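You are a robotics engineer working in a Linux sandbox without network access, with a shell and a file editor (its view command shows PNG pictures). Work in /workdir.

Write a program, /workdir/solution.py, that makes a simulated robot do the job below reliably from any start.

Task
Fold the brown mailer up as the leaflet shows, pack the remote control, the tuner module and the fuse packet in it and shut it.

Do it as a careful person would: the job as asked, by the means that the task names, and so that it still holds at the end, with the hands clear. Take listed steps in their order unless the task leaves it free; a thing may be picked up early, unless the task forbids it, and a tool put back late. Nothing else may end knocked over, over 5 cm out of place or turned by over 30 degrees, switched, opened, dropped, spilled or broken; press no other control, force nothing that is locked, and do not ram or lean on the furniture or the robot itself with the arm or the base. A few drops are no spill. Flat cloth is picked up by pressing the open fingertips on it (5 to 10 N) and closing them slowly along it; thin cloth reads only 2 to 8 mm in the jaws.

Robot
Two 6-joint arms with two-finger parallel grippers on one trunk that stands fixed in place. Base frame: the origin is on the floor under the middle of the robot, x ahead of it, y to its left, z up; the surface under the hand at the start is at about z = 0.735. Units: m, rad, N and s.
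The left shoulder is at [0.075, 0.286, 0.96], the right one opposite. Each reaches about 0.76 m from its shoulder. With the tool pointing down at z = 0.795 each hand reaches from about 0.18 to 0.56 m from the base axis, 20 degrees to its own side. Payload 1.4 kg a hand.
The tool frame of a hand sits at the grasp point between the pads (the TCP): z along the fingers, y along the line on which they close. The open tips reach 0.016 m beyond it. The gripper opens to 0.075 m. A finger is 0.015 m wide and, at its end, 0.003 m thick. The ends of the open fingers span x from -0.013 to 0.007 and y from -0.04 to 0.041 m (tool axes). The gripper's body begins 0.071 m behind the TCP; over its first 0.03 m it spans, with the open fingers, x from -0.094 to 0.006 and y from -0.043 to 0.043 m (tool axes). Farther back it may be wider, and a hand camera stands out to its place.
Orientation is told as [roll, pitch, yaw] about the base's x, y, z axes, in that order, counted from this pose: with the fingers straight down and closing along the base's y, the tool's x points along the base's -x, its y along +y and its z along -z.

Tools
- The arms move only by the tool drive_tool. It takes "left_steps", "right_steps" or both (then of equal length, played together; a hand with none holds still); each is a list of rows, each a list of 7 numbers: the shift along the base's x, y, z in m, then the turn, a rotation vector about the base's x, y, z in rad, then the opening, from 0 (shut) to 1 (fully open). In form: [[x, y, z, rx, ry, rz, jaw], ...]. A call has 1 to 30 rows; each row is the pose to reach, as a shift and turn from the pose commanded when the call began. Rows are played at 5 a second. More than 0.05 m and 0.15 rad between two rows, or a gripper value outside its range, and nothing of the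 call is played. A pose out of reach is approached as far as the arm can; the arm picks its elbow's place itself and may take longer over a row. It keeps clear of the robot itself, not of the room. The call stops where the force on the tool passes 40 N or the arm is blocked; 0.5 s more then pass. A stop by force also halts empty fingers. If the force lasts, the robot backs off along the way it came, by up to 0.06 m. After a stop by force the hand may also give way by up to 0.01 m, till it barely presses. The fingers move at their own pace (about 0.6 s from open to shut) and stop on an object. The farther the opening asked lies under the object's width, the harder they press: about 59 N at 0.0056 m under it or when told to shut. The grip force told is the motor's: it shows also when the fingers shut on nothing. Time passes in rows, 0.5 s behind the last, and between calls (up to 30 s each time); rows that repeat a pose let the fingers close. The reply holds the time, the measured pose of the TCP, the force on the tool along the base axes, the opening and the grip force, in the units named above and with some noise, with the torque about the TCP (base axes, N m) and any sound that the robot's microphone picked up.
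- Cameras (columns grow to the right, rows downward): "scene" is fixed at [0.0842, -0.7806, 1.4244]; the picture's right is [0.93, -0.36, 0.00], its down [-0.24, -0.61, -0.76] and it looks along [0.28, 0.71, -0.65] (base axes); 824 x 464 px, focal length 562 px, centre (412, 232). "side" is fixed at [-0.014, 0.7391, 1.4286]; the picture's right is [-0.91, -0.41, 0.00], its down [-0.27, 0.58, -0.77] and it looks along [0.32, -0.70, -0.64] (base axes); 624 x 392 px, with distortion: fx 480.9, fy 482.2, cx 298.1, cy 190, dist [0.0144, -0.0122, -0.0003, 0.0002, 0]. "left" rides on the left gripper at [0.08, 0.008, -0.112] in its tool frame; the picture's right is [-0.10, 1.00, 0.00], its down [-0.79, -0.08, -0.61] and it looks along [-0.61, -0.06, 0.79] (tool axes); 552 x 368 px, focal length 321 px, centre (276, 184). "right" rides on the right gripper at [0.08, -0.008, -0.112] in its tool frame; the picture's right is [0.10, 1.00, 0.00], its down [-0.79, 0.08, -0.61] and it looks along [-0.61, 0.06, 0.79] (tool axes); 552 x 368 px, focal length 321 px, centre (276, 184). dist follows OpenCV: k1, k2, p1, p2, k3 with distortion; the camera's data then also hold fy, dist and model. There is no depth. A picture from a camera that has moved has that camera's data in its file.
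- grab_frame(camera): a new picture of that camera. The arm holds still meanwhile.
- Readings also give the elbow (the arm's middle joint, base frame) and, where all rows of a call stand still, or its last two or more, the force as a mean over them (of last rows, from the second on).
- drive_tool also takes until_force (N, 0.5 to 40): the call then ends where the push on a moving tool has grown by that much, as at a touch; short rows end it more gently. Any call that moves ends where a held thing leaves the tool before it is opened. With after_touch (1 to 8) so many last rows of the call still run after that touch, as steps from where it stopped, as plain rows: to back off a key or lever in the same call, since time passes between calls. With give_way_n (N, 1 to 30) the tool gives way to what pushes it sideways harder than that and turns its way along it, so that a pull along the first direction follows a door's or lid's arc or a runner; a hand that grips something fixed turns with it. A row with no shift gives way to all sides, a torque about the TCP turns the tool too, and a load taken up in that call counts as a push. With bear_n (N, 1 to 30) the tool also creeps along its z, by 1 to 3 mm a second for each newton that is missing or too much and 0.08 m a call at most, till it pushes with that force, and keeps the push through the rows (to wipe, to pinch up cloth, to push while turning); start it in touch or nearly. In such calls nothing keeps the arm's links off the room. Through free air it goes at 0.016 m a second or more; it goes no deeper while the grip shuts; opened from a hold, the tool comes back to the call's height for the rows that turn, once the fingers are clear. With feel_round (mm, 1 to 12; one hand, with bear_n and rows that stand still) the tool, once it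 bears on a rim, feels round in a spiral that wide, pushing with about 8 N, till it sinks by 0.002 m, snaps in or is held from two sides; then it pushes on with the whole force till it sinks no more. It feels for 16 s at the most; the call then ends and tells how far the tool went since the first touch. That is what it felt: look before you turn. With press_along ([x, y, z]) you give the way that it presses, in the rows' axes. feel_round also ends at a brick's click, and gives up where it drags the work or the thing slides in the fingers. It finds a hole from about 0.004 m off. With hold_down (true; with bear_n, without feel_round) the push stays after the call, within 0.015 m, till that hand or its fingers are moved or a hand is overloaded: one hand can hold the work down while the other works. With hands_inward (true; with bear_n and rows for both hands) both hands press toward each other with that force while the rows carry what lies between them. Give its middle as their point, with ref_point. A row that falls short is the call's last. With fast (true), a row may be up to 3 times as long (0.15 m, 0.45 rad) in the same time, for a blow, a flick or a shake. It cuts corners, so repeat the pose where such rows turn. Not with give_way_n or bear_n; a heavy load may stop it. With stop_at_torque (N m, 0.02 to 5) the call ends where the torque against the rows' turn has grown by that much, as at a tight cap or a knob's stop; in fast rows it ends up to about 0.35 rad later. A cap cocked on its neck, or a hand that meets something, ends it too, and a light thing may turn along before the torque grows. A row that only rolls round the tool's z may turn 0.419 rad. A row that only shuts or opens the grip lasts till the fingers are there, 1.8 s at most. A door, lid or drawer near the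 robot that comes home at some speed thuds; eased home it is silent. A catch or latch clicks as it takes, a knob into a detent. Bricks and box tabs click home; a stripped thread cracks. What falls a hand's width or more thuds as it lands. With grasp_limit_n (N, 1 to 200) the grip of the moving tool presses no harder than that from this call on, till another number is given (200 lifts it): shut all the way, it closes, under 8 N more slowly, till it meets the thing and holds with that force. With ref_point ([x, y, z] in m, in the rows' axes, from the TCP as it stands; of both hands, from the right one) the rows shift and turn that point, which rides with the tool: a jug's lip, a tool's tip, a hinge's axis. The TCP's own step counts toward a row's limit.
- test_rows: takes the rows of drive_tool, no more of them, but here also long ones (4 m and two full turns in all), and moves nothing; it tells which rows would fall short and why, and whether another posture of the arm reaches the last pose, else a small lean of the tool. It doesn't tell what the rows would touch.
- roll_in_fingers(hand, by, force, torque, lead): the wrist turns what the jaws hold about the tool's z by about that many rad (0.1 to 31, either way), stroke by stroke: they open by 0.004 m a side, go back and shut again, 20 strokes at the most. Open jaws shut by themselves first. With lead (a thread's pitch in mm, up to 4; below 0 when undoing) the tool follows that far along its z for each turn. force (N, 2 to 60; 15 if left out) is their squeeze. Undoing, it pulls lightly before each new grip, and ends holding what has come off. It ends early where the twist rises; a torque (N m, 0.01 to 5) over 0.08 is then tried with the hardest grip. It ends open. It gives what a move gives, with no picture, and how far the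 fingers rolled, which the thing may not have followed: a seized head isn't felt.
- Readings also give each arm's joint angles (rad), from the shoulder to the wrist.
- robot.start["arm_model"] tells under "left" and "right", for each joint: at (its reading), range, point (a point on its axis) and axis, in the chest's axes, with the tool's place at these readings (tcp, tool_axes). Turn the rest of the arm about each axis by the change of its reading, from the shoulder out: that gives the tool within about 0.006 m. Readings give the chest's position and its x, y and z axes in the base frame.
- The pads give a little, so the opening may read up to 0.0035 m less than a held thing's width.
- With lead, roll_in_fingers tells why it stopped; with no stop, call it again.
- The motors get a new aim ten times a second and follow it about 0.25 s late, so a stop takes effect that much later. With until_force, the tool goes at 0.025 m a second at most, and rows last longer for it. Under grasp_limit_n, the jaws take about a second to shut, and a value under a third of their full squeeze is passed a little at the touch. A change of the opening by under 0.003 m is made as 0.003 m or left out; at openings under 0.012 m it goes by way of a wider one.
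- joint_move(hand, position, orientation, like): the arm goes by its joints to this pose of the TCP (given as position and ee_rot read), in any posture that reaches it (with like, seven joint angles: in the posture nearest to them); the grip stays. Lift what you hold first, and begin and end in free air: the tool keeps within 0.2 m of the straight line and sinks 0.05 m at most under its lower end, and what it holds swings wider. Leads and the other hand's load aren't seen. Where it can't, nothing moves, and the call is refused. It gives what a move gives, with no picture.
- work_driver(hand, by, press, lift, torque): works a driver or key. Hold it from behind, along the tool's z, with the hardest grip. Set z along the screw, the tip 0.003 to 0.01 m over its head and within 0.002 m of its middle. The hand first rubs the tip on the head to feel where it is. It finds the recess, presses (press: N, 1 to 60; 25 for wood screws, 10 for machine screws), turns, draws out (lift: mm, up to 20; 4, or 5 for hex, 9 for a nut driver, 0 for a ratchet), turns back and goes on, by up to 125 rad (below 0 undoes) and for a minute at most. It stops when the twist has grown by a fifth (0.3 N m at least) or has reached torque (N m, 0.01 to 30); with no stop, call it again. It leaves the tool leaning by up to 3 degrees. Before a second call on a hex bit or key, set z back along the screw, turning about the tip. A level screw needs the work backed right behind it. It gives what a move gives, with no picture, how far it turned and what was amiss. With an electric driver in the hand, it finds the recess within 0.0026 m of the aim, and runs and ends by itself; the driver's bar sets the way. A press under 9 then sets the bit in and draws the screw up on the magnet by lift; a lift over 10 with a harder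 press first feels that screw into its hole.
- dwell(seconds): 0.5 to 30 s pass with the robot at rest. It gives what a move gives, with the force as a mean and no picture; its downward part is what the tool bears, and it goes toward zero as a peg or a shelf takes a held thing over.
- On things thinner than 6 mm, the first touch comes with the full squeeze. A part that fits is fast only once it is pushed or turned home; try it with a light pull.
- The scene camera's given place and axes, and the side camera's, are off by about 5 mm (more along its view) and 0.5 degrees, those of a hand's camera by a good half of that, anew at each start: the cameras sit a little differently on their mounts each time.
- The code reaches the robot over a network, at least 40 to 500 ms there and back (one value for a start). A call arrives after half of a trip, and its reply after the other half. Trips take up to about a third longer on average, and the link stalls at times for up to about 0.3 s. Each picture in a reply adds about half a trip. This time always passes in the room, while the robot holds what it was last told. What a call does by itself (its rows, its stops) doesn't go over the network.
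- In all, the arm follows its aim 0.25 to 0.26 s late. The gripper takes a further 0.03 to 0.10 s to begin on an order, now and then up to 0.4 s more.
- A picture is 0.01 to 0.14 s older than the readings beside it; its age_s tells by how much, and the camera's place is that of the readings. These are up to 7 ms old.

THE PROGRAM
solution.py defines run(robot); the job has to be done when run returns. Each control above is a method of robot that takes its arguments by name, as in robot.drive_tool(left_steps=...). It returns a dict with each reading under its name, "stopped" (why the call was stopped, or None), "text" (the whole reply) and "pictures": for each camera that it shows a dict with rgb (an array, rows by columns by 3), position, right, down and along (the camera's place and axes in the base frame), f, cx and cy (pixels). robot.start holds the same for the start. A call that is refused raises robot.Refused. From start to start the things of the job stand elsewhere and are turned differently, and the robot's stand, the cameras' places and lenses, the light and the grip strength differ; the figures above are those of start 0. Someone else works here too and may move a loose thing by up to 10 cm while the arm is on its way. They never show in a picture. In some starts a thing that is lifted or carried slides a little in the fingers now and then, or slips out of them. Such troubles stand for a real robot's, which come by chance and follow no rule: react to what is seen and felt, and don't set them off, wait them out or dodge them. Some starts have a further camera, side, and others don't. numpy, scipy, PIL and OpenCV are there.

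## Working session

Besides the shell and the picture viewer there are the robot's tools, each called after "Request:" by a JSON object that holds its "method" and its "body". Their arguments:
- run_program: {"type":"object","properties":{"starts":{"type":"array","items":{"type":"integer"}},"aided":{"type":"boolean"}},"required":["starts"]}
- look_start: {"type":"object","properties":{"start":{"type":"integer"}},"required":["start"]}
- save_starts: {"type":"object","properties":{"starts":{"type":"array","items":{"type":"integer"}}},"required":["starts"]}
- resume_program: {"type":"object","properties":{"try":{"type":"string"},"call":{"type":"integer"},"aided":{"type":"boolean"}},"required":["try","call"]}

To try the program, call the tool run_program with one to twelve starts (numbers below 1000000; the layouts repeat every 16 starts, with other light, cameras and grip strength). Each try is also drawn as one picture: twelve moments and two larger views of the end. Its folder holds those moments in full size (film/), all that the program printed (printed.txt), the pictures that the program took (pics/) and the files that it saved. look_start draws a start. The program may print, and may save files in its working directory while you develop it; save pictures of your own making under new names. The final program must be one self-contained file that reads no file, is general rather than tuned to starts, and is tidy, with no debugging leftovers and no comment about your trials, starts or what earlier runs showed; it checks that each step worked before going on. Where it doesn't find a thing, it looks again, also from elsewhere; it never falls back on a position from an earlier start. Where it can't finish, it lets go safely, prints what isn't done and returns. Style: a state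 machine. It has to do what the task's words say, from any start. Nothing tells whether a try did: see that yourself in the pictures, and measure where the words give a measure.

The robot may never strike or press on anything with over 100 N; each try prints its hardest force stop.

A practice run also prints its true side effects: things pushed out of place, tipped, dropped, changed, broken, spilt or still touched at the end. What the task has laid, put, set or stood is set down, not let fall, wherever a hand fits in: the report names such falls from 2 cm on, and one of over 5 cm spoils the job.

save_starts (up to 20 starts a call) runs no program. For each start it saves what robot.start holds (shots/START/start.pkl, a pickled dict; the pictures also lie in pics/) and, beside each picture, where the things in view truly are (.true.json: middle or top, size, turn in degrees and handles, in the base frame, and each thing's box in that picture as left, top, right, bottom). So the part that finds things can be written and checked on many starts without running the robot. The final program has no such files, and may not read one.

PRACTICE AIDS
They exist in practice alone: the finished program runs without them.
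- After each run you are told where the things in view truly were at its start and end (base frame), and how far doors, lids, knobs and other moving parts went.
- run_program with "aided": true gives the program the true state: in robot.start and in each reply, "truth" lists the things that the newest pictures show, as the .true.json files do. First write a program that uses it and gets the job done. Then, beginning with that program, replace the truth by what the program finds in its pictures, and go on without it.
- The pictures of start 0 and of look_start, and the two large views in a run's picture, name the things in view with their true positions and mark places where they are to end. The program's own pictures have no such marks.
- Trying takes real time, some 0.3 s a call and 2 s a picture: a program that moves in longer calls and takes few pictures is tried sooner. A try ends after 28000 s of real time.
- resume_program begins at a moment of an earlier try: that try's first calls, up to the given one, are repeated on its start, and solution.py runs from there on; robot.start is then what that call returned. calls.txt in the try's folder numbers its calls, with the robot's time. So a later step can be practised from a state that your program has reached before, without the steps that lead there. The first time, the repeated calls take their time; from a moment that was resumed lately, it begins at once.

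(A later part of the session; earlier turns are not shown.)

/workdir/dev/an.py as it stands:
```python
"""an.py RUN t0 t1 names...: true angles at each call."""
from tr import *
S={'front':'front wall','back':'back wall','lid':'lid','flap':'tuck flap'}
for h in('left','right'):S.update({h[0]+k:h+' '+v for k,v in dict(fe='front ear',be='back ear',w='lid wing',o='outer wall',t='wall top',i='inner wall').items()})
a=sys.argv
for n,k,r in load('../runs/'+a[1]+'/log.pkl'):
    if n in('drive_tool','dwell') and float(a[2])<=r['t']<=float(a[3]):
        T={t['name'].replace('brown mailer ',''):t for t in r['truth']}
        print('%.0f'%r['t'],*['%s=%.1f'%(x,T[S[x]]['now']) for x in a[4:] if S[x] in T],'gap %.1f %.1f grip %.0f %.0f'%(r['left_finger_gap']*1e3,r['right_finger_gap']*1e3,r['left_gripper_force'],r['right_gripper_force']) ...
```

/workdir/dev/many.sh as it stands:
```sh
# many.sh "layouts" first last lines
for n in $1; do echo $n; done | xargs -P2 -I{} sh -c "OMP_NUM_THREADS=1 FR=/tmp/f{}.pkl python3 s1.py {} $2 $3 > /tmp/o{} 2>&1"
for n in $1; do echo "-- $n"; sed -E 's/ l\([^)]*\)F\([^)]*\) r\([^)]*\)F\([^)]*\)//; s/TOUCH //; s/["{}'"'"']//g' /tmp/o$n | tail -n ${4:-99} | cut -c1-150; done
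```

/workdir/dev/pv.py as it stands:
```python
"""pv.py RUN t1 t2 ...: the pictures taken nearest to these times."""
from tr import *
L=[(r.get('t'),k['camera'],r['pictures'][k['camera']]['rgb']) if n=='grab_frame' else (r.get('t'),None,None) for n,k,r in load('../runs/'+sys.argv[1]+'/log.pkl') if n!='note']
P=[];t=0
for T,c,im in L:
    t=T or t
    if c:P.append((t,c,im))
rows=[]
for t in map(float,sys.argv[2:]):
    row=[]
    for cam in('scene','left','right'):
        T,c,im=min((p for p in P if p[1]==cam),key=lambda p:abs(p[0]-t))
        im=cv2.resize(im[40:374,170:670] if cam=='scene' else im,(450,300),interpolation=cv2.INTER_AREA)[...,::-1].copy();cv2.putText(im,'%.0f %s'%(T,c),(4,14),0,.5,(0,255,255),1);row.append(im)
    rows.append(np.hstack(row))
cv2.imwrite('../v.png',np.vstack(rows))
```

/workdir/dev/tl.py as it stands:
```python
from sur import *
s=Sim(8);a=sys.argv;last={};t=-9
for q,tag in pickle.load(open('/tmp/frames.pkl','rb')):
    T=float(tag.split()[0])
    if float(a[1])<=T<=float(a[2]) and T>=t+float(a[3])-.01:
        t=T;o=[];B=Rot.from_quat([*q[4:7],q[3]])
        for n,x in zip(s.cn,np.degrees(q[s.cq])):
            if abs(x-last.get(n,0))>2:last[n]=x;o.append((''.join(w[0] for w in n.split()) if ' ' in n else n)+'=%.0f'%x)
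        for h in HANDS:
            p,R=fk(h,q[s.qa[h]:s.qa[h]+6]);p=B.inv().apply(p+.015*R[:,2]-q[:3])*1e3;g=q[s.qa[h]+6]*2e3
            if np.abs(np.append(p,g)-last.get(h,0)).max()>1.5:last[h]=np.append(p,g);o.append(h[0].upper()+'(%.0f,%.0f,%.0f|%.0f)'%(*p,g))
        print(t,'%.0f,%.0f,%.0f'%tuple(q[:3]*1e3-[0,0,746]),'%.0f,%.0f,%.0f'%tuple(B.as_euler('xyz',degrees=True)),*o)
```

```bash
cd /workdir/dev; grep '!' ../runs/030_start{1,10,6,3}/log.txt | sed 's/.*start//; s/.log.txt//' | cut -c1-90; python3 an.py 030_start10 178 190 front lfe; python3 an.py 030_start1 232 245 front lfe; python3 an.py 030_start6 196 208 front lfe;python3 an.py 030_start0 189 201 front lfe; python3 pv.py 030_start10 178 189
```

```text
1:385 ! stopped in row 4 (left hand): the force on the tool passed its limit at 40 N (the 
10:288 ! stopped in row 11 (left hand): the force on the tool passed its limit at 40 N (th
6:298 ! stopped in row 9 (right hand): the force on the tool passed its limit at 41 N (the
3:184 ! stopped in row 25 (right hand): the held thing left the tool; the commanded pose i
3:311 ! stopped in row 8 (right hand): the held thing left the tool; the commanded pose is
3:319 ! stopped in row 20 (right hand): the held thing left the tool; the commanded pose i
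3:321 ! stopped in row 1 (right hand): the held thing left the tool; the commanded pose is
3:337 !  heard: click, click
3:369 ! stopped in row 8 (left hand): the held thing left the tool; the commanded pose is 
3:377 ! stopped in row 19 (left hand): the held thing left the tool; the commanded pose is
3:384 !  heard: click, click
178 front=85.9 lfe=-1.0 gap 74.9 2.2 grip 0 55
185 front=86.1 lfe=36.8 gap 52.3 2.2 grip 0 55
187 front=86.1 lfe=36.8 gap 60.2 2.2 grip 0 55
189 front=86.1 lfe=36.8 gap 60.2 2.2 grip 0 55
232 front=85.8 lfe=-1.1 gap 74.9 2.1 grip 0 55
239 front=85.9 lfe=29.4 gap 51.4 2.1 grip 0 56
241 front=86.0 lfe=29.4 gap 59.5 2.1 grip 0 55
244 front=86.0 lfe=29.4 gap 59.5 2.1 grip 0 55
203 front=86.0 lfe=100.4 gap 52.2 2.2 grip 49 50
204 front=86.2 lfe=52.6 gap 60.2 2.2 grip 0 51
207 front=86.3 lfe=51.1 gap 60.2 2.2 grip 0 51
189 front=86.1 lfe=-1.1 gap 74.8 2.0 grip 0 59
196 front=86.6 lfe=132.9 gap 51.9 2.0 grip 0 59
198 front=86.6 lfe=90.2 gap 59.8 2.0 grip 0 59
200 front=86.6 lfe=90.0 gap 59.8 2.0 grip 0 59
```

View /workdir/v.png

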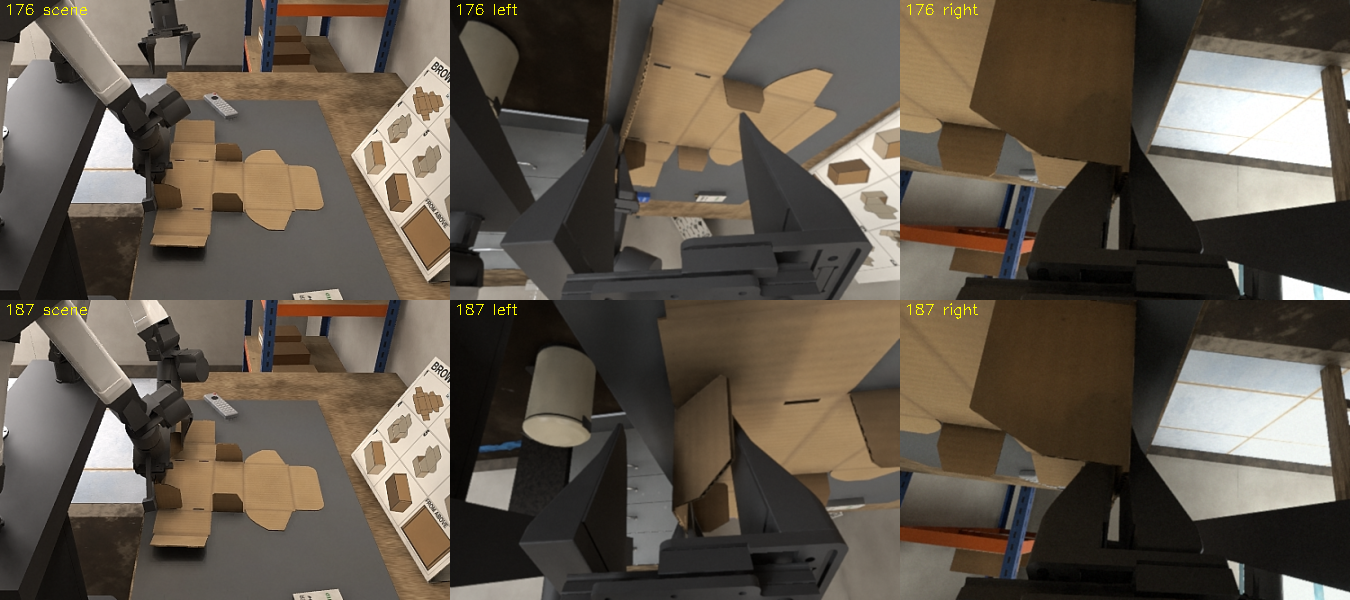

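```bash
cd /workdir/dev; sh many.sh "1" fear2 fear2; cp /tmp/f1.pkl /tmp/frames.pkl; python3 tl.py 0 999 .2 | grep ' L(' | sed -n '12,48p' | cut -d' ' -f1,4- | tr '\n' ';'
```

```text
-- 1
121 <module> (396,-104,-0) -1 front=68
126 <module> (396,-103,-0) -1 front=86
135 front_ear (396,-104,-0) -1 lfe=90
121.0 L(-63,208,184|75);124.6 L(-65,208,183|75) R(-69,-43,32|3);125.0 front=73 L(-63,207,184|75) R(-66,-43,33|3);126.8 L(-63,208,184|73);127.0 L(-56,199,180|60);127.2 L(-54,184,158|58);127.4 L(-58,169,127|43);127.6 L(-67,155,100|28);127.8 L(-79,144,76|13);128.0 L(-93,136,57|-4);128.2 L(-88,132,46|-4);128.4 L(-83,136,30|-4);128.6 L(-76,136,17|-4);128.8 L(-68,136,14|-4);129.0 lfe=3 L(-59,136,14|-4);129.2 lfe=8 L(-55,135,11|-4);129.4 lfe=13 L(-53,134,8|-4);129.6 lfe=34 L(-45,129,9|-4);129.8 lfe=55 L(-40,121,11|-2);130.0 lfe=61 L(-47,119,12|24);130.2 lfe=70 L(-57,113,14|49);130.4 lfe=78 L(-63,108,15|64);130.6 lfe=93 L(-61,100,16|62);130.8 lfe=109 L(-60,93,17|56);131.0 lfe=126 L(-60,85,19|50);131.2 lfe=150 L(-57,77,21|30);131.4 lfe=175 L(-58,73,22|8);132.4 lfe=172 L(-58,73,22|10);132.6 lfe=149 L(-56,71,22|36);132.8 lfe=136 L(-57,75,22|52);133.0 lfe=130 L(-54,78,22|52);133.6 L(-55,77,22|57);133.8 lfe=117 L(-53,84,23|60);134.0 lfe=97 L(-53,98,24|60);134.2 lfe=91 L(-53,112,24|60);134.4 L(-53,114,24|60);140.0 L(-52,114,27|60);
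```

```bash
cd /workdir/dev; cat tab.py; python3 an.py 030_start0 314 396 lo lt li | cut -c1-70; echo; python3 an.py 030_start3 308 338 ro rt ri front back; echo;  python3 an.py 030_start3 368 386 lo lt li
```

```text
from tr import *
a=sys.argv
for n,k,r in load('../runs/'+a[1]+'/log.pkl'):
    if n=='drive_tool' and r['t']>float(a[2]):
      for h in HANDS:
        T={t['name'].replace('brown mailer ',''):t for t in r['truth']}
        if h+'_steps' not in k or any(h+' '+x not in T for x in('outer wall','wall top','inner wall')):continue
        b=[T[h+' '+x]['now'] for x in('outer wall','wall top','inner wall')];A=np.radians(np.cumsum(b));L=np.array([71,6.9,71.9])
        if A[2]>4:print('%.0f'%r['t'],h[0],*b,'tab %.1f %.1f'%(98.2+L@np.cos(A),1.5+L@np.sin(A)),'F',*np.round(r[h+'_contact_force']).astype(int),'gap %.1f/%.1f'%(r[h+'_finger_gap']*1e3,k[h+'_steps'][-1][6]*75),round(r[h+'_gripper_force']),'CLICK'*('click' in r['text']),'stop'*bool(r['stopped']),*[T[x]['now'] for x in('front wall','back wall') if x in T])
315 lo=90.4 lt=53.5 li=122.5 gap 12.2 71.1 grip 3 1
320 lo=90.1 lt=67.2 li=112.7 gap 9.4 71.2 grip 5 2
325 lo=89.5 lt=72.0 li=101.7 gap 17.9 71.2 grip 4 2
330 lo=90.0 lt=67.8 li=112.2 gap 9.2 71.2 grip 5 2
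335 lo=89.5 lt=72.1 li=101.5 gap 17.7 71.2 grip 2 2
340 lo=90.1 lt=68.9 li=111.1 gap 9.2 71.4 grip 6 3
345 lo=89.9 lt=69.5 li=109.1 gap 17.3 71.2 grip 1 2
350 lo=90.0 lt=68.1 li=111.9 gap 9.2 71.2 grip 7 2
354 lo=89.5 lt=71.9 li=101.9 gap 17.7 71.2 grip 3 1
360 lo=90.0 lt=68.1 li=111.8 gap 9.2 71.2 grip 7 2
364 lo=89.5 lt=72.0 li=101.8 gap 17.7 71.2 grip 3 2
370 lo=90.0 lt=68.5 li=110.6 gap 10.5 71.2 grip 1 2
374 lo=89.5 lt=72.5 li=100.9 gap 17.9 71.2 grip 3 2
380 lo=90.1 lt=68.9 li=111.1 gap 9.4 71.2 grip 7 2
384 lo=89.9 lt=69.5 li=109.1 gap 17.3 71.2 grip 0 1
390 lo=90.1 lt=67.7 li=112.3 gap 9.2 71.1 grip 10 1
394 lo=89.5 lt=72.3 li=101.2 gap 17.9 71.2 grip 4 2

308 ro=85.3 rt=27.7 ri=104.8 front=90.1 back=89.4 gap 70.7 55.1 grip 0 0
311 ro=90.3 rt=49.3 ri=123.6 front=89.5 back=89.8 gap 71.0 15.1 grip 0 1
312 ro=90.3 rt=49.8 ri=123.4 front=89.2 back=90.2 gap 71.0 15.1 grip 0 0
314 ro=90.4 rt=51.0 ri=123.3 front=89.2 back=90.3 gap 71.0 13.5 grip 0 2
319 ro=89.8 rt=69.2 ri=107.7 front=87.4 back=91.1 gap 71.0 13.0 grip 0 0
321 ro=89.9 rt=69.1 ri=109.9 front=86.6 back=89.3 gap 71.0 10.3 grip 2 2
322 ro=90.0 rt=69.0 ri=111.1 front=86.6 back=89.3 gap 71.3 8.4 grip 1 44
327 ro=89.9 rt=69.8 ri=108.5 front=86.1 back=90.1 gap 70.5 17.5 grip 0 1
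332 ro=90.0 rt=69.2 ri=110.8 front=85.2 back=90.8 gap 70.7 9.2 grip 0 7
337 ro=89.7 rt=90.0 ri=90.3 front=87.7 back=91.1 gap 70.7 17.3 grip 0 0

369 lo=90.4 li=123.5 gap 12.4 17.3 grip 4 0
371 lo=90.4 li=124.4 gap 13.2 17.3 grip 5 0
373 lo=90.4 lt=52.2 li=122.9 gap 13.0 17.3 grip 3 0
377 lo=89.9 lt=69.2 li=109.8 gap 10.5 17.3 grip 2 0
379 lo=89.9 lt=69.3 li=109.6 gap 13.0 17.3 grip 0 0
384 lo=89.9 lt=89.5 li=90.6 gap 16.7 17.3 grip 0 0
386 lo=89.6 lt=89.0 li=90.4 gap 40.2 40.0 grip 0 0
```

```bash
cd /workdir/dev; for r in 023 024 025 026; do echo "== $r"; python3 tab.py ${r}_start8 0 | awk '{printf "%s%s t%s y%s z%s F%s %s g%s %s| ",$1,$2,$4,$7,$8,$12,$14,$15,($16=="CLICK"||$16=="stop")?$16:""}' | cut -c1-1500; echo; done
```

```text
== 023
261r t50.7 y86.4 z5.2 F2 12.9/14.0 g6 stop| 262r t52.3 y86.9 z5.0 F3 12.7/14.0 g4 | 265r t72.2 y83.1 z3.3 F22 17.8/18.0 g1 | 267r t69.5 y89.1 z3.1 F22 11.1/10.5 g6 | 270r t69.5 y89.2 z3.1 F19 11.1/10.5 g5 | 272r t69.8 y89.2 z3.1 F19 15.1/15.0 g0 | 273r t69.2 y90.4 z3.1 F6 10.5/9.8 g6 stop| 275r t69.0 y91.4 z3.1 F5 9.7/9.8 g2 stop| 276r t69.2 y91.4 z3.1 F20 9.6/9.8 g1 | 280r t69.8 y91.2 z3.0 F18 9.6/9.8 g1 | 281r t70.5 y85.8 z3.2 F20 15.0/15.0 g1 | 283r t80.3 y91.8 z1.8 F6 8.8/9.1 g33 CLICK| 286r t82.1 y91.7 z1.5 F19 9.6/9.1 g4 | 289r t87.6 y91.8 z0.9 F17 9.6/9.1 g3 | 290r t89.4 y91.8 z0.7 F19 14.6/15.0 g0 | 292r t90.0 y91.8 z0.6 F20 9.0/8.4 g33 | 295r t90.0 y91.8 z0.6 F16 9.0/8.4 g33 | 297r t90.5 y91.5 z0.6 F19 15.1/15.0 g1 | 299r t90.5 y91.8 z0.5 F20 8.8/7.7 g35 | 302r t90.5 y91.8 z0.6 F16 8.8/7.7 g35 | 303r t90.5 y90.9 z0.6 F19 15.0/15.0 g1 | 305r t90.4 y90.5 z0.6 F1 39.6/40.0 g0 | 307r t88.8 y91.9 z0.8 F-2 8.6/0.0 g60 | 

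== 024
266r t54.5 y88.3 z4.7 F7 15.0/14.0 g0 | 268r t56.8 y88.9 z4.4 F18 14.8/14.0 g0 | 270r t69.6 y88.9 z3.1 F24 15.0/14.0 g0 | 273r t70.1 y88.8 z3.0 F25 15.3/14.0 g1 | 276r t69.5 y91.7 z3.0 F6 9.2/9.1 g3 stop| 277r t69.5 y91.9 z3.0 F22 9.1/9.1 g2 | 280r t69.9 y91.7 z3.0 F20 9.1/9.1 g2 | 282r t69.5 y91.7 z3.0 F22 9.2/9.1 g3 | 283r t69.5 y91.7 z3.0 F5 9.2/9.1 g3 stop| 286r t69.6 y91.7 z3.0 F20 9.2/9.1 g3 | 289r t69.3 y90.4 z3.1 F22 10.1/9.1 g6 | 292r t69.3 y90.4 z3.1 F20 10.0/9.1 g6 | 294r t69.4 y90.4 z3.1 F12 17.2/17.0 g0 | 295r t62.5 y64.4 z9.7 F3 40.2/40.0 g0 | 297r t65.3 y87.8 z3.6 F9 13.0/14.0 g0 | 325l t54.9 y87.4 z4.7 F0 12.3/14.0 g3 stop| 326l t55.4 y87.7 z4.6 F0 12.3/14.0 g2 | 326r t66.4 y87.9 z3.5 F5 13.1/14.0 g0 | 328l t57.6 y91.9 z4.3 F6 8.2/9.3 g60 | 330l t57.6 y91.7 z4.3 F14 8.2/9.3 g60 | 333l t58.3 y91.8 z4.2 F20 8.2/9.3 g60 | 336l t69.5 y91.7 z3.0 F14 14.0/13.0 g4 | 338l t69.7 y91.7 z3.0 F8 9.2/9.1 g6 stop| 340l t69.8 y91.7 z3.0 F21 9.1/9.1 g5 | 340r t67.2 y88.1 z3.4 F3 13.0/14.0 g1 | 342l t70.6 y91.8 z2.9 F19 9.1/9.1 g5 | 345l t69.2 y89.9 z3.1 F22 10.5/9.1 g10 | 347l t69.3 y90.1 z3.1 F21 10.3/9.1 g8 | 350l t70.7 y91.8 z2.9 F20 9.4/9.1 g5 | 352l t71.8 y91.8 z2.8 F8 9.2/9.1 g5 stop| 354l t71.8 y91.6 z2.8 F19 9.4/9.1 g5 | 354r t67.7 y87.9 z3.4 F4 13.0/14.0 g0 | 356l t69.4 y90.2 z3.0 F15 17.4/17.0 g1 | 357l t67.2 y65.0 z8.2 F6 40.6/40.0 g2 | 

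== 025
265r t53.5 y87.9 z4.8 F5 16.9/17.0 g2 | 268r t57.2 y89.1 z4.4 F21 16.6/17.0 g0 | 270r t64.4 y90.1 z3.6 F20 16.6/17.0 g0 | 273r t69.2 y90.5 z3.1 F21 16.6/17.0 g0 | 276r t69.5 y90.5 z3.0 F19 16.5/17.0 g0 | 279r t69.6 y90.4 z3.0 F20 16.5/17.0 g0 | 282r t69.6 y90.2 z3.0 F19 16.4/17.0 g0 | 284r t69.7 y90.1 z3.0 F20 16.4/17.0 g0 | 287r t69.3 y90.2 z3.1 F20 17.9/17.0 g7 | 290r t69.8 y91.8 z3.0 F20 18.5/17.0 g11 | 292r t69.6 y90.5 z3.0 F6 16.6/17.0 g0 stop| 295r t70.0 y90.6 z3.0 F9 16.6/17.0 g0 | 296r t69.2 y90.5 z3.1 F2 40.3/40.0 g1 | 298r t67.8 y87.8 z3.4 F7 13.3/14.0 g0 | 

== 026
268r t76.6 y67.6 z7.0 F18 33.7/34.0 g1 | 269r t76.3 y67.6 z7.1 F9 33.8/34.0 g2 | 272r t67.6 y90.6 z3.2 F0 10.5/9.6 g2 | 274r t69.4 y91.7 z3.0 F14 9.4/9.6 g7 | 277r t69.5 y91.7 z3.0 F19 9.4/9.6 g7 | 279r t72.7 y91.6 z2.7 F-1 9.7/9.6 g0 | 281r t74.0 y91.8 z2.5 F11 9.7/9.6 g1 | 284r t83.3 y91.7 z1.4 F19 9.7/9.6 g0 CLICK| 287r t89.9 y91.7 z0.6 F10 16.9/17.0 g1 | 289r t89.2 y90.5 z0.8 F1 40.6/40.0 g1 | 291r t89.3 y90.8 z0.7 F9 14.3/14.0 g0 | 318l t51.7 y86.5 z5.1 F0 12.9/14.0 g4 stop| 318l t52.3 y86.8 z5.0 F0 12.7/14.0 g3 | 318r t89.2 y90.5 z0.7 F5 14.3/14.0 g0 | 324l t91.5 y68.1 z4.8 F13 33.5/34.0 g0 | 325l t91.2 y67.8 z4.7 F6 33.5/34.0 g1 | 327l t69.1 y90.5 z3.1 F3 10.1/9.6 g4 | 329l t75.7 y91.8 z2.3 F4 9.6/9.6 g2 stop| 330l t76.2 y91.8 z2.3 F7 9.6/9.6 g1 | 330r t89.2 y90.7 z0.7 F4 14.3/14.0 g0 | 333l t80.9 y91.8 z1.7 F16 9.6/9.6 g1 CLICK| 336l t90.2 y91.7 z0.6 F12 16.6/17.0 g0 | 338l t89.7 y90.5 z0.7 F2 39.6/40.0 g0 | 340l t89.7 y90.7 z0.7 F7 14.2/14.0 g0 | 342l t89.6 y90.5 z0.7 F-3 39.6/40.0 g0 | 342r t89.2 y90.5 z0.8 F-1 40.3/40.0 g0 | 345l t89.6 y90.5 z0.7 F-1 39.6/40.0 g0 | 345r t89.2 y90.5 z0.8 F1 40.3/40.0 g0 | 
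```

```bash
cd /workdir; ls dev; wc -l dev/*.py; cat dev/model.py dev/arm.py
```

```text
an.py
arm.py
ba.py
build.sh
dbg.py
ed.py
em.py
em2.py
exp1.py
exp2.py
exp3.py
exp4.py
exp5.py
exp6.py
exp7.py
exp8.py
fake.py
film.py
fit0.pkl
fit0.py
fit1.pkl
fr.py
frc.py
k1.py
kin.py
lg.sh
many.sh
mk.py
model.py
mos.png
mosaic.py
mot0.py
ops.py
pr.py
pv.py
real.py
runner.py
s1.py
s2.py
seq.py
st.py
sur.py
tab.py
tl.py
tr.py
tr2.py
tv.py
vis.py
     9 dev/an.py
   264 dev/arm.py
    24 dev/ba.py
    36 dev/dbg.py
    11 dev/ed.py
    26 dev/em.py
    26 dev/em2.py
    47 dev/exp1.py
    34 dev/exp2.py
    52 dev/exp3.py
    64 dev/exp4.py
    38 dev/exp5.py
    37 dev/exp6.py
    38 dev/exp7.py
    62 dev/exp8.py
    15 dev/fake.py
     3 dev/film.py
    62 dev/fit0.py
    19 dev/fr.py
    16 dev/frc.py
    10 dev/k1.py
   103 dev/kin.py
     7 dev/mk.py
    46 dev/model.py
    20 dev/mosaic.py
    53 dev/mot0.py
   387 dev/ops.py
    18 dev/pr.py
    15 dev/pv.py
    14 dev/real.py
    17 dev/runner.py
    18 dev/s1.py
     5 dev/s2.py
    25 dev/seq.py
    18 dev/st.py
   147 dev/sur.py
     9 dev/tab.py
    12 dev/tl.py
    28 dev/tr.py
    19 dev/tr2.py
    17 dev/tv.py
   166 dev/vis.py
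  2037 total


# ---------------------------------------------------------------- the mailer's panels
def cut_blank():
    """Each panel of the flat blank: its parent, a point and the axis of its crease, and its outline."""
    def whole(half):
        return half + [(x, -y) for x, y in half[::-1]]

    panels = {
        "base": (None, (0, 0), (0, 1), whole([(-56.5, 98), (56.5, 98)])),
        "front": ("base", (-56.5, 0), (0, 1), whole([(-116, 4), (-121, 9.5), (-127, 11), (-127, 95), (-56.5, 95)])),
        "back": ("base", (56.5, 0), (0, -1), whole([(56.5, 95), (127, 95)])),
        "lid": ("back", (127, 0), (0, -1), whole([(127, 87), (237, 87)])),
        "flap": ("lid", (237, 0), (0, -1), whole([(237, 83), (283, 83), (295, 78), (301, 65)]))}
    for hand, s in SIDE.items():
        ear = [(59, 95), (59, 143), (62, 146), (109, 146), (124, 121), (124, 95)]
        for name, parent, outline in (
                ("front ear", "front", [(-x, y) for x, y in ear[::-1]]),
                ("back ear", "back", ear),
                ("wing", "lid", [(129, 87), (131.5, 102), (138, 115), (155, 135), (176, 149), (207, 149), (230, 87)]),
                ("outer", "base", [(-57, 98), (-57, 169), (57, 169), (57, 98)]),
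                ("top", hand + " outer", [(-52.7, 169), (-52.7, 176), (52.7, 176), (52.7, 169)]),
                ("inner", hand + " top", [(-52.7, 176), (-50, 245), (50, 245), (52.7, 176)])):
            panels[f"{hand} {name}"] = (parent, (0, s * outline[0][1]), (s, 0), [(x, s * y) for x, y in outline][::int(s)])
    return {name: (parent, np.array([*point, 1.5]) / 1000, np.array([*axis, 0.0]),
                   np.array([(x, y, 1.5) for x, y in outline]) / 1000)
            for name, (parent, point, axis, outline) in panels.items()}


PANELS = cut_blank()


def folded(angles):
    """Turn and shift of each panel for these angles of the creases (degrees)."""
    frames = {None: (np.eye(3), np.zeros(3))}
    for name, (parent, point, axis, _) in PANELS.items():
        R, t = frames[parent]
        turn = rexp(axis * np.radians(angles.get(name, 0.0)))
        frames[name] = (R @ turn, t + R @ (point - turn @ point))
    return frames


def on(panel, point, angles):
    """Where a point of the flat blank gets to with its panel."""
    R, t = folded(angles)[panel]
    return R @ point + t


# ---------------------------------------------------------------- the arms
STIFFNESS = np.array([80.0, 80.0, 80.0, 10.0, 10.0, 10.0])
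PLAY = np.array([0.007, 0.009, 0.009, 0.023, 0.018, 0.018])
PLAY_PER_LOAD = np.array([0, 0.0021, 0.0021, 0, 0, 0])
LAG = np.array([0, 0, 0, 0.42, 0.42, 0.42])
BACKLASH = 0.0022
TIP = np.array([0.0, 0.0, 0.015])
ERROR_SPREAD = np.array([0.008, 0.012, 0.012, 0.06, 0.04, 0.04, 0.03, 0.03, 0.012] + [0.004] * 3 + [0.005] * 3)


class Trouble(Exception):
    """A step cannot go on as planned."""


class Way:
    """A waypoint of the fingertips in the mailer's frame; place, axes and opening carry over where left out."""

    def __init__(self, p=None, R=None, gap=None, force=(0, 0, 0), torque=(0, 0, 0), speed=0.12, swing=False, rows=1):
        self.p, self.R, self.gap, self.load = p, R, gap, np.array([force, torque], float)
        self.speed, self.swing, self.rows = speed, swing, rows

    def mirrored(self):
        m = np.array([1, -1, 1])
        return Way(None if self.p is None else self.p * m, None if self.R is None else self.R * np.outer(m, m),
                   self.gap, self.load[0] * m, -self.load[1] * m, self.speed, self.swing, self.rows)


class Arm:
    """One arm: the errors of its readings, and the commands that bring the fingertips where they are wanted."""

    def __init__(self, hand, start):
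        self.hand, self.side = hand, SIDE[hand]
        self.errors, self.sights, self.mount_seen = np.zeros(15), [], None
        self.read(start)
        self.restart(self.q)
        self.gap = self.gap_read
        p, R = fk(hand, self.q)
        view = View(start["pictures"][hand])
        self.mount_p, self.mount_R = R.T @ (view.C - p), R.T @ view.R

    def read(self, reply):
        self.q = joints_from_reading(self.hand, reply[self.hand + "_joint angles"])
        self.gap_read = reply[self.hand + "_finger_gap"]
        self.force_read = np.array(reply[self.hand + "_contact_force"])

    def restart(self, q):
        self.command = self.wanted = self.aim = q
        self.heading, self.load, self.unsure = np.zeros(6), np.zeros((2, 3)), False

    def tcp(self, q, errors=None):
        errors = self.errors if errors is None else errors
        p, R = fk(self.hand, q + errors[:6])
        return p + errors[6:9], R

    def tip(self, q=None):
        p, R = self.tcp(self.q - BACKLASH * self.heading if q is None else q)
        return p + R @ TIP, R

    def solve(self, p, R, margin=0.03):
        q = ik(self.hand, p - R @ TIP - self.errors[6:9], R)
        if q is None:
            return None
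        q = q - self.errors[:6]
        return q if np.all(q > Q_LOW + margin) and np.all(q < Q_HIGH - margin) else None

    def camera(self, q, errors):
        p, R = self.tcp(q, errors)
        return p + R @ (self.mount_p + errors[9:12]), R @ rexp(errors[12:]) @ self.mount_R

    def learn(self, view, info):
        """Refits the errors of the readings with one more measured place of the hand's camera."""
        spread = np.linalg.inv(info) + np.diag(np.repeat([0.0012, 0.004], 3) ** 2)
        self.sights.append((view.q, view.C, view.R, np.linalg.cholesky(np.linalg.inv(spread)).T))
        self.refit()

    def refit(self):
        def misses(errors):
            out = [errors / ERROR_SPREAD]
            if self.mount_seen is not None:
                out.append((self.mount_p + errors[9:12] - self.mount_seen) / 0.0007)
            for q, C, R, weight in self.sights:
                C_model, R_model = self.camera(q, errors)
                out.append(weight @ np.append(C_model - C, rlog(R_model @ R.T)))
            return np.concatenate(out)

        self.errors = least_squares(misses, self.errors, x_scale=ERROR_SPREAD, loss="soft_l1", f_scale=2.5,
                                    max_nfev=8).x

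    def lead(self, q, load):
        """The command that brings the soft, rubbing joints to q while the fingertips exert a force and a torque."""
        step = q - self.aim
        self.heading = np.clip(self.heading + step / 0.002, -1, 1)
        self.aim, self.load = q, load
        points, axes, p, R = chain(self.hand, q + self.errors[:6])
        push = ((np.cross(p + R @ TIP - points, load[0]) + load[1]) * axes).sum(1)
        play = PLAY + BACKLASH + PLAY_PER_LOAD * np.abs(push - gravity_torque(points, axes, R))
        return np.clip(q + play * self.heading + LAG * step + push / STIFFNESS, Q_LOW + 0.012, Q_HIGH - 0.012)

    def row(self, step):
        (p0, R0), (p, R) = fk(self.hand, self.command), fk(self.hand, step[:6])
        return [*(p - p0).tolist(), *rlog(R @ R0.T).tolist(), float(np.clip(step[6] / 0.075, 0, 1))]


class Rig:
    """Both arms and the cameras, worked in the frame of the mailer."""
    chunk = 30

    def __init__(self, robot):
        self.robot = robot
        self.arms = {hand: Arm(hand, robot.start) for hand in HANDS}
        self.pose = np.array([0.38, 0.0, 0.0])
        self.fixed = {}
        self.heard = ""

    def take(self, reply):
        for arm in self.arms.values():
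            arm.read(reply)
        self.heard += reply["text"]
        return reply

    def resync(self, hand, lift=0.0):
        """Gives the arm a known command again, at the place where it stands."""
        arm = self.arms[hand]
        p, R = fk(hand, np.clip(arm.q, Q_LOW + 0.06, Q_HIGH - 0.06))
        p = p + [0, 0, lift]
        self.take(self.robot.joint_move(hand=hand, position=p.tolist(),
                                        orientation=Rot.from_matrix(R @ DOWN).as_euler("xyz").tolist()))
        arm.restart(ik(hand, p, R))

    def at(self, hand, aimed=False):
        """Place and axes of a hand's fingertips in the mailer's frame, as read or as last aimed."""
        arm, (origin, B) = self.arms[hand], place(self.pose)
        p, R = arm.tip(arm.aim if aimed else None)
        return B.T @ (p - origin), B.T @ R

    def reaches(self, hand, *ways):
        origin, B = place(self.pose)
        ways = [way if hand == "left" else way.mirrored() for way in ways]
        return all(self.arms[hand].solve(B @ way.p + origin, B @ way.R, 0.06) is not None for way in ways)

    def stretch(self, arm, way, state):
        """The straight piece from state to a waypoint: its rows needed, its sampler and its end."""
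        origin, B = place(self.pose)
        q0, load0, gap0 = state
        p0, R0 = arm.tip(q0)
        p1 = p0 if way.p is None else B @ way.p + origin
        R1 = R0 if way.R is None else B @ way.R
        load1, gap1, turn = way.load @ B.T, gap0 if way.gap is None else way.gap, rlog(R1 @ R0.T)

        def joints(u):
            q = arm.solve(p0 + u * (p1 - p0), rexp(u * turn) @ R0, -0.1)
            if q is None:
                raise Trouble(f"the {arm.hand} hand does not reach {np.round(p1, 3)}")
            return q

        q1 = joints(1)

        def sampler(u):
            return q0 + u * (q1 - q0) if way.swing else joints(u), load0 + u * (load1 - load0), gap0 + u * (gap1 - gap0)

        rows = max(way.rows, 5 * np.linalg.norm(p1 - p0) / way.speed, np.linalg.norm(turn) / 0.135)
        return int(np.ceil(rows)), sampler, (q1, load1, gap1)

    def go(self, hands, *ways, **options):
        """Takes one hand or both through waypoints that are written for the left hand."""
        hands = [hands] if hands in HANDS else hands
        self.move({hand: [way if hand == "left" else way.mirrored() for way in ways] for hand in hands}, **options)

    def move(self, ways, **options):
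        """Takes the hands through their waypoints, which they pass together."""
        arms = [self.arms[hand] for hand in ways]
        states = {arm: (arm.aim, arm.load, arm.gap) for arm in arms}
        samples = []
        for k in range(max(map(len, ways.values()))):
            pieces = [self.stretch(arm, ways[arm.hand][k], states[arm]) if k < len(ways[arm.hand])
                      else (1, lambda u, state=states[arm]: state, states[arm]) for arm in arms]
            n = max(piece[0] for piece in pieces)
            samples += [[piece[1]((i + 1) / n) for piece in pieces] for i in range(n)]
            states = {arm: piece[2] for arm, piece in zip(arms, pieces)}
        plan = []
        for sample in samples + samples[-1:]:
            for arm, (q, load, gap) in zip(arms, sample):
                arm.wanted, arm.gap = arm.lead(q, load), gap
            plan.append([np.append(arm.wanted, arm.gap) for arm in self.arms.values()])
        self.play(np.array(plan), arms, **options)

    def play(self, plan, moving, **options):
        """Sends both arms' joint commands and openings, in as many calls as they need."""
        arms, stops = list(self.arms.values()), 0
        while len(plan):
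            rows, last = [], np.array([np.append(arm.command, gap) for arm, gap in zip(arms, plan[0, :, 6])])
            for step in plan:
                n = 1 + int(max(row_size(arm.hand, a[:6], b[:6]) for arm, a, b in zip(arms, last, step)))
                rows += list(np.linspace(last, step, n + 1)[1:])
                last = step
            plan, steps = np.array(rows), {}
            for j, arm in enumerate(arms):
                if arm in moving or not np.allclose(arm.command, arm.wanted):
                    steps[arm.hand + "_steps"] = [arm.row(row) for row in plan[:self.chunk, j]]
                    arm.command = plan[:self.chunk, j, :6][-1]
            reply = self.take(self.robot.drive_tool(**steps, **options))
            if "left the tool" in (reply["stopped"] or "") and stops < 6:
                for arm in arms:
                    arm.command, arm.unsure = arm.q, True
                plan, stops = plan[min(int(re.search(r"row (\d+)", reply["stopped"] + " row 1")[1]), len(plan)) - 1:], stops + 1
            elif reply["stopped"] or "out of reach" in reply["text"]:
                for arm in arms if reply["stopped"] else moving:
                    arm.restart(arm.q)
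                    arm.unsure = True
                raise Trouble("a move was cut short")
            else:
                plan = plan[self.chunk:]

    def look(self, camera):
        view = View(self.robot.grab_frame(camera=camera)["pictures"][camera])
        if camera in self.arms:
            arm = self.arms[camera]
            R = view.R @ arm.mount_R.T
            q = ik(camera, view.C - R @ arm.mount_p, R)
            arm.q = arm.q if q is None else q
            view.q = arm.q - BACKLASH * arm.heading
            view.C, view.R = arm.camera(view.q, arm.errors)
            view.hide_gripper(*arm.tcp(view.q), arm.gap_read, 24 if arm.mount_seen is None else 8)
        elif camera in self.fixed:
            view.C, view.R = self.fixed[camera]
        return view

    def calibrate(self):
        views = [View(p) for name, p in self.robot.start["pictures"].items() if name not in HANDS]
        self.pose, score = search_blank(views[:1], (0.4, 0), 0.25, np.radians(np.arange(-24, 25, 3)))
        for hand in HANDS:
            self.resync(hand)
        seen = {hand: [] for hand in HANDS}
        back = np.array([0.36 - self.pose[0], -self.pose[1], 0]) * 0.6
        for p, z, x in (((0.0, 0.14, 0.17), (0.1, -0.15, -1), (-1, 0.7, 0)),
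                        ((-0.02, 0.10, 0.11), (0.0, -0.8, -1), (-1, 0, 0)),
                        ((0.08, 0.11, 0.11), (0.5, -0.5, -1), (-0.4, 1, 0)),
                        ((0.03, 0.15, 0.12), (-0.05, -0.2, -1), (0.3, 1, 0))):
            ways = {}
            for hand in HANDS:
                m = np.array([1, SIDE[hand], 1])
                ways[hand] = [Way(p * m + back, tool(z * m, x * m), 0.075, speed=0.22, swing=True)]
            self.move(ways)
            for hand, arm in self.arms.items():
                view = self.look(hand)
                seen[hand].append(view)
                if len(arm.sights) < 2:
                    found, _ = search_blank([view], self.pose[:2], 0.08, self.pose[2] + np.radians(np.arange(-9, 10, 3)))
                    (o1, B1), (o0, B0) = place(found), place(self.pose)
                    view.C, view.R = B0 @ B1.T @ (view.C - o1) + o0, B0 @ B1.T @ view.R
                info = fit_camera(view, self.pose, (24, 16, 10, 6, 4, 3, 2, 2))
                if info is not None:
                    arm.learn(view, info)
        for hand, arm in self.arms.items():
            arm.mount_seen = find_tips(seen[hand], arm.mount_p, arm.mount_R)
            arm.refit()


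def row_size(hand, a, b):
    """The step between two commands, as a share of the longest row allowed."""
    (p0, R0), (p1, R1) = fk(hand, a), fk(hand, b)
    return max(np.linalg.norm(p1 - p0) / 0.048, np.linalg.norm(rlog(R1 @ R0.T)) / 0.146)
```

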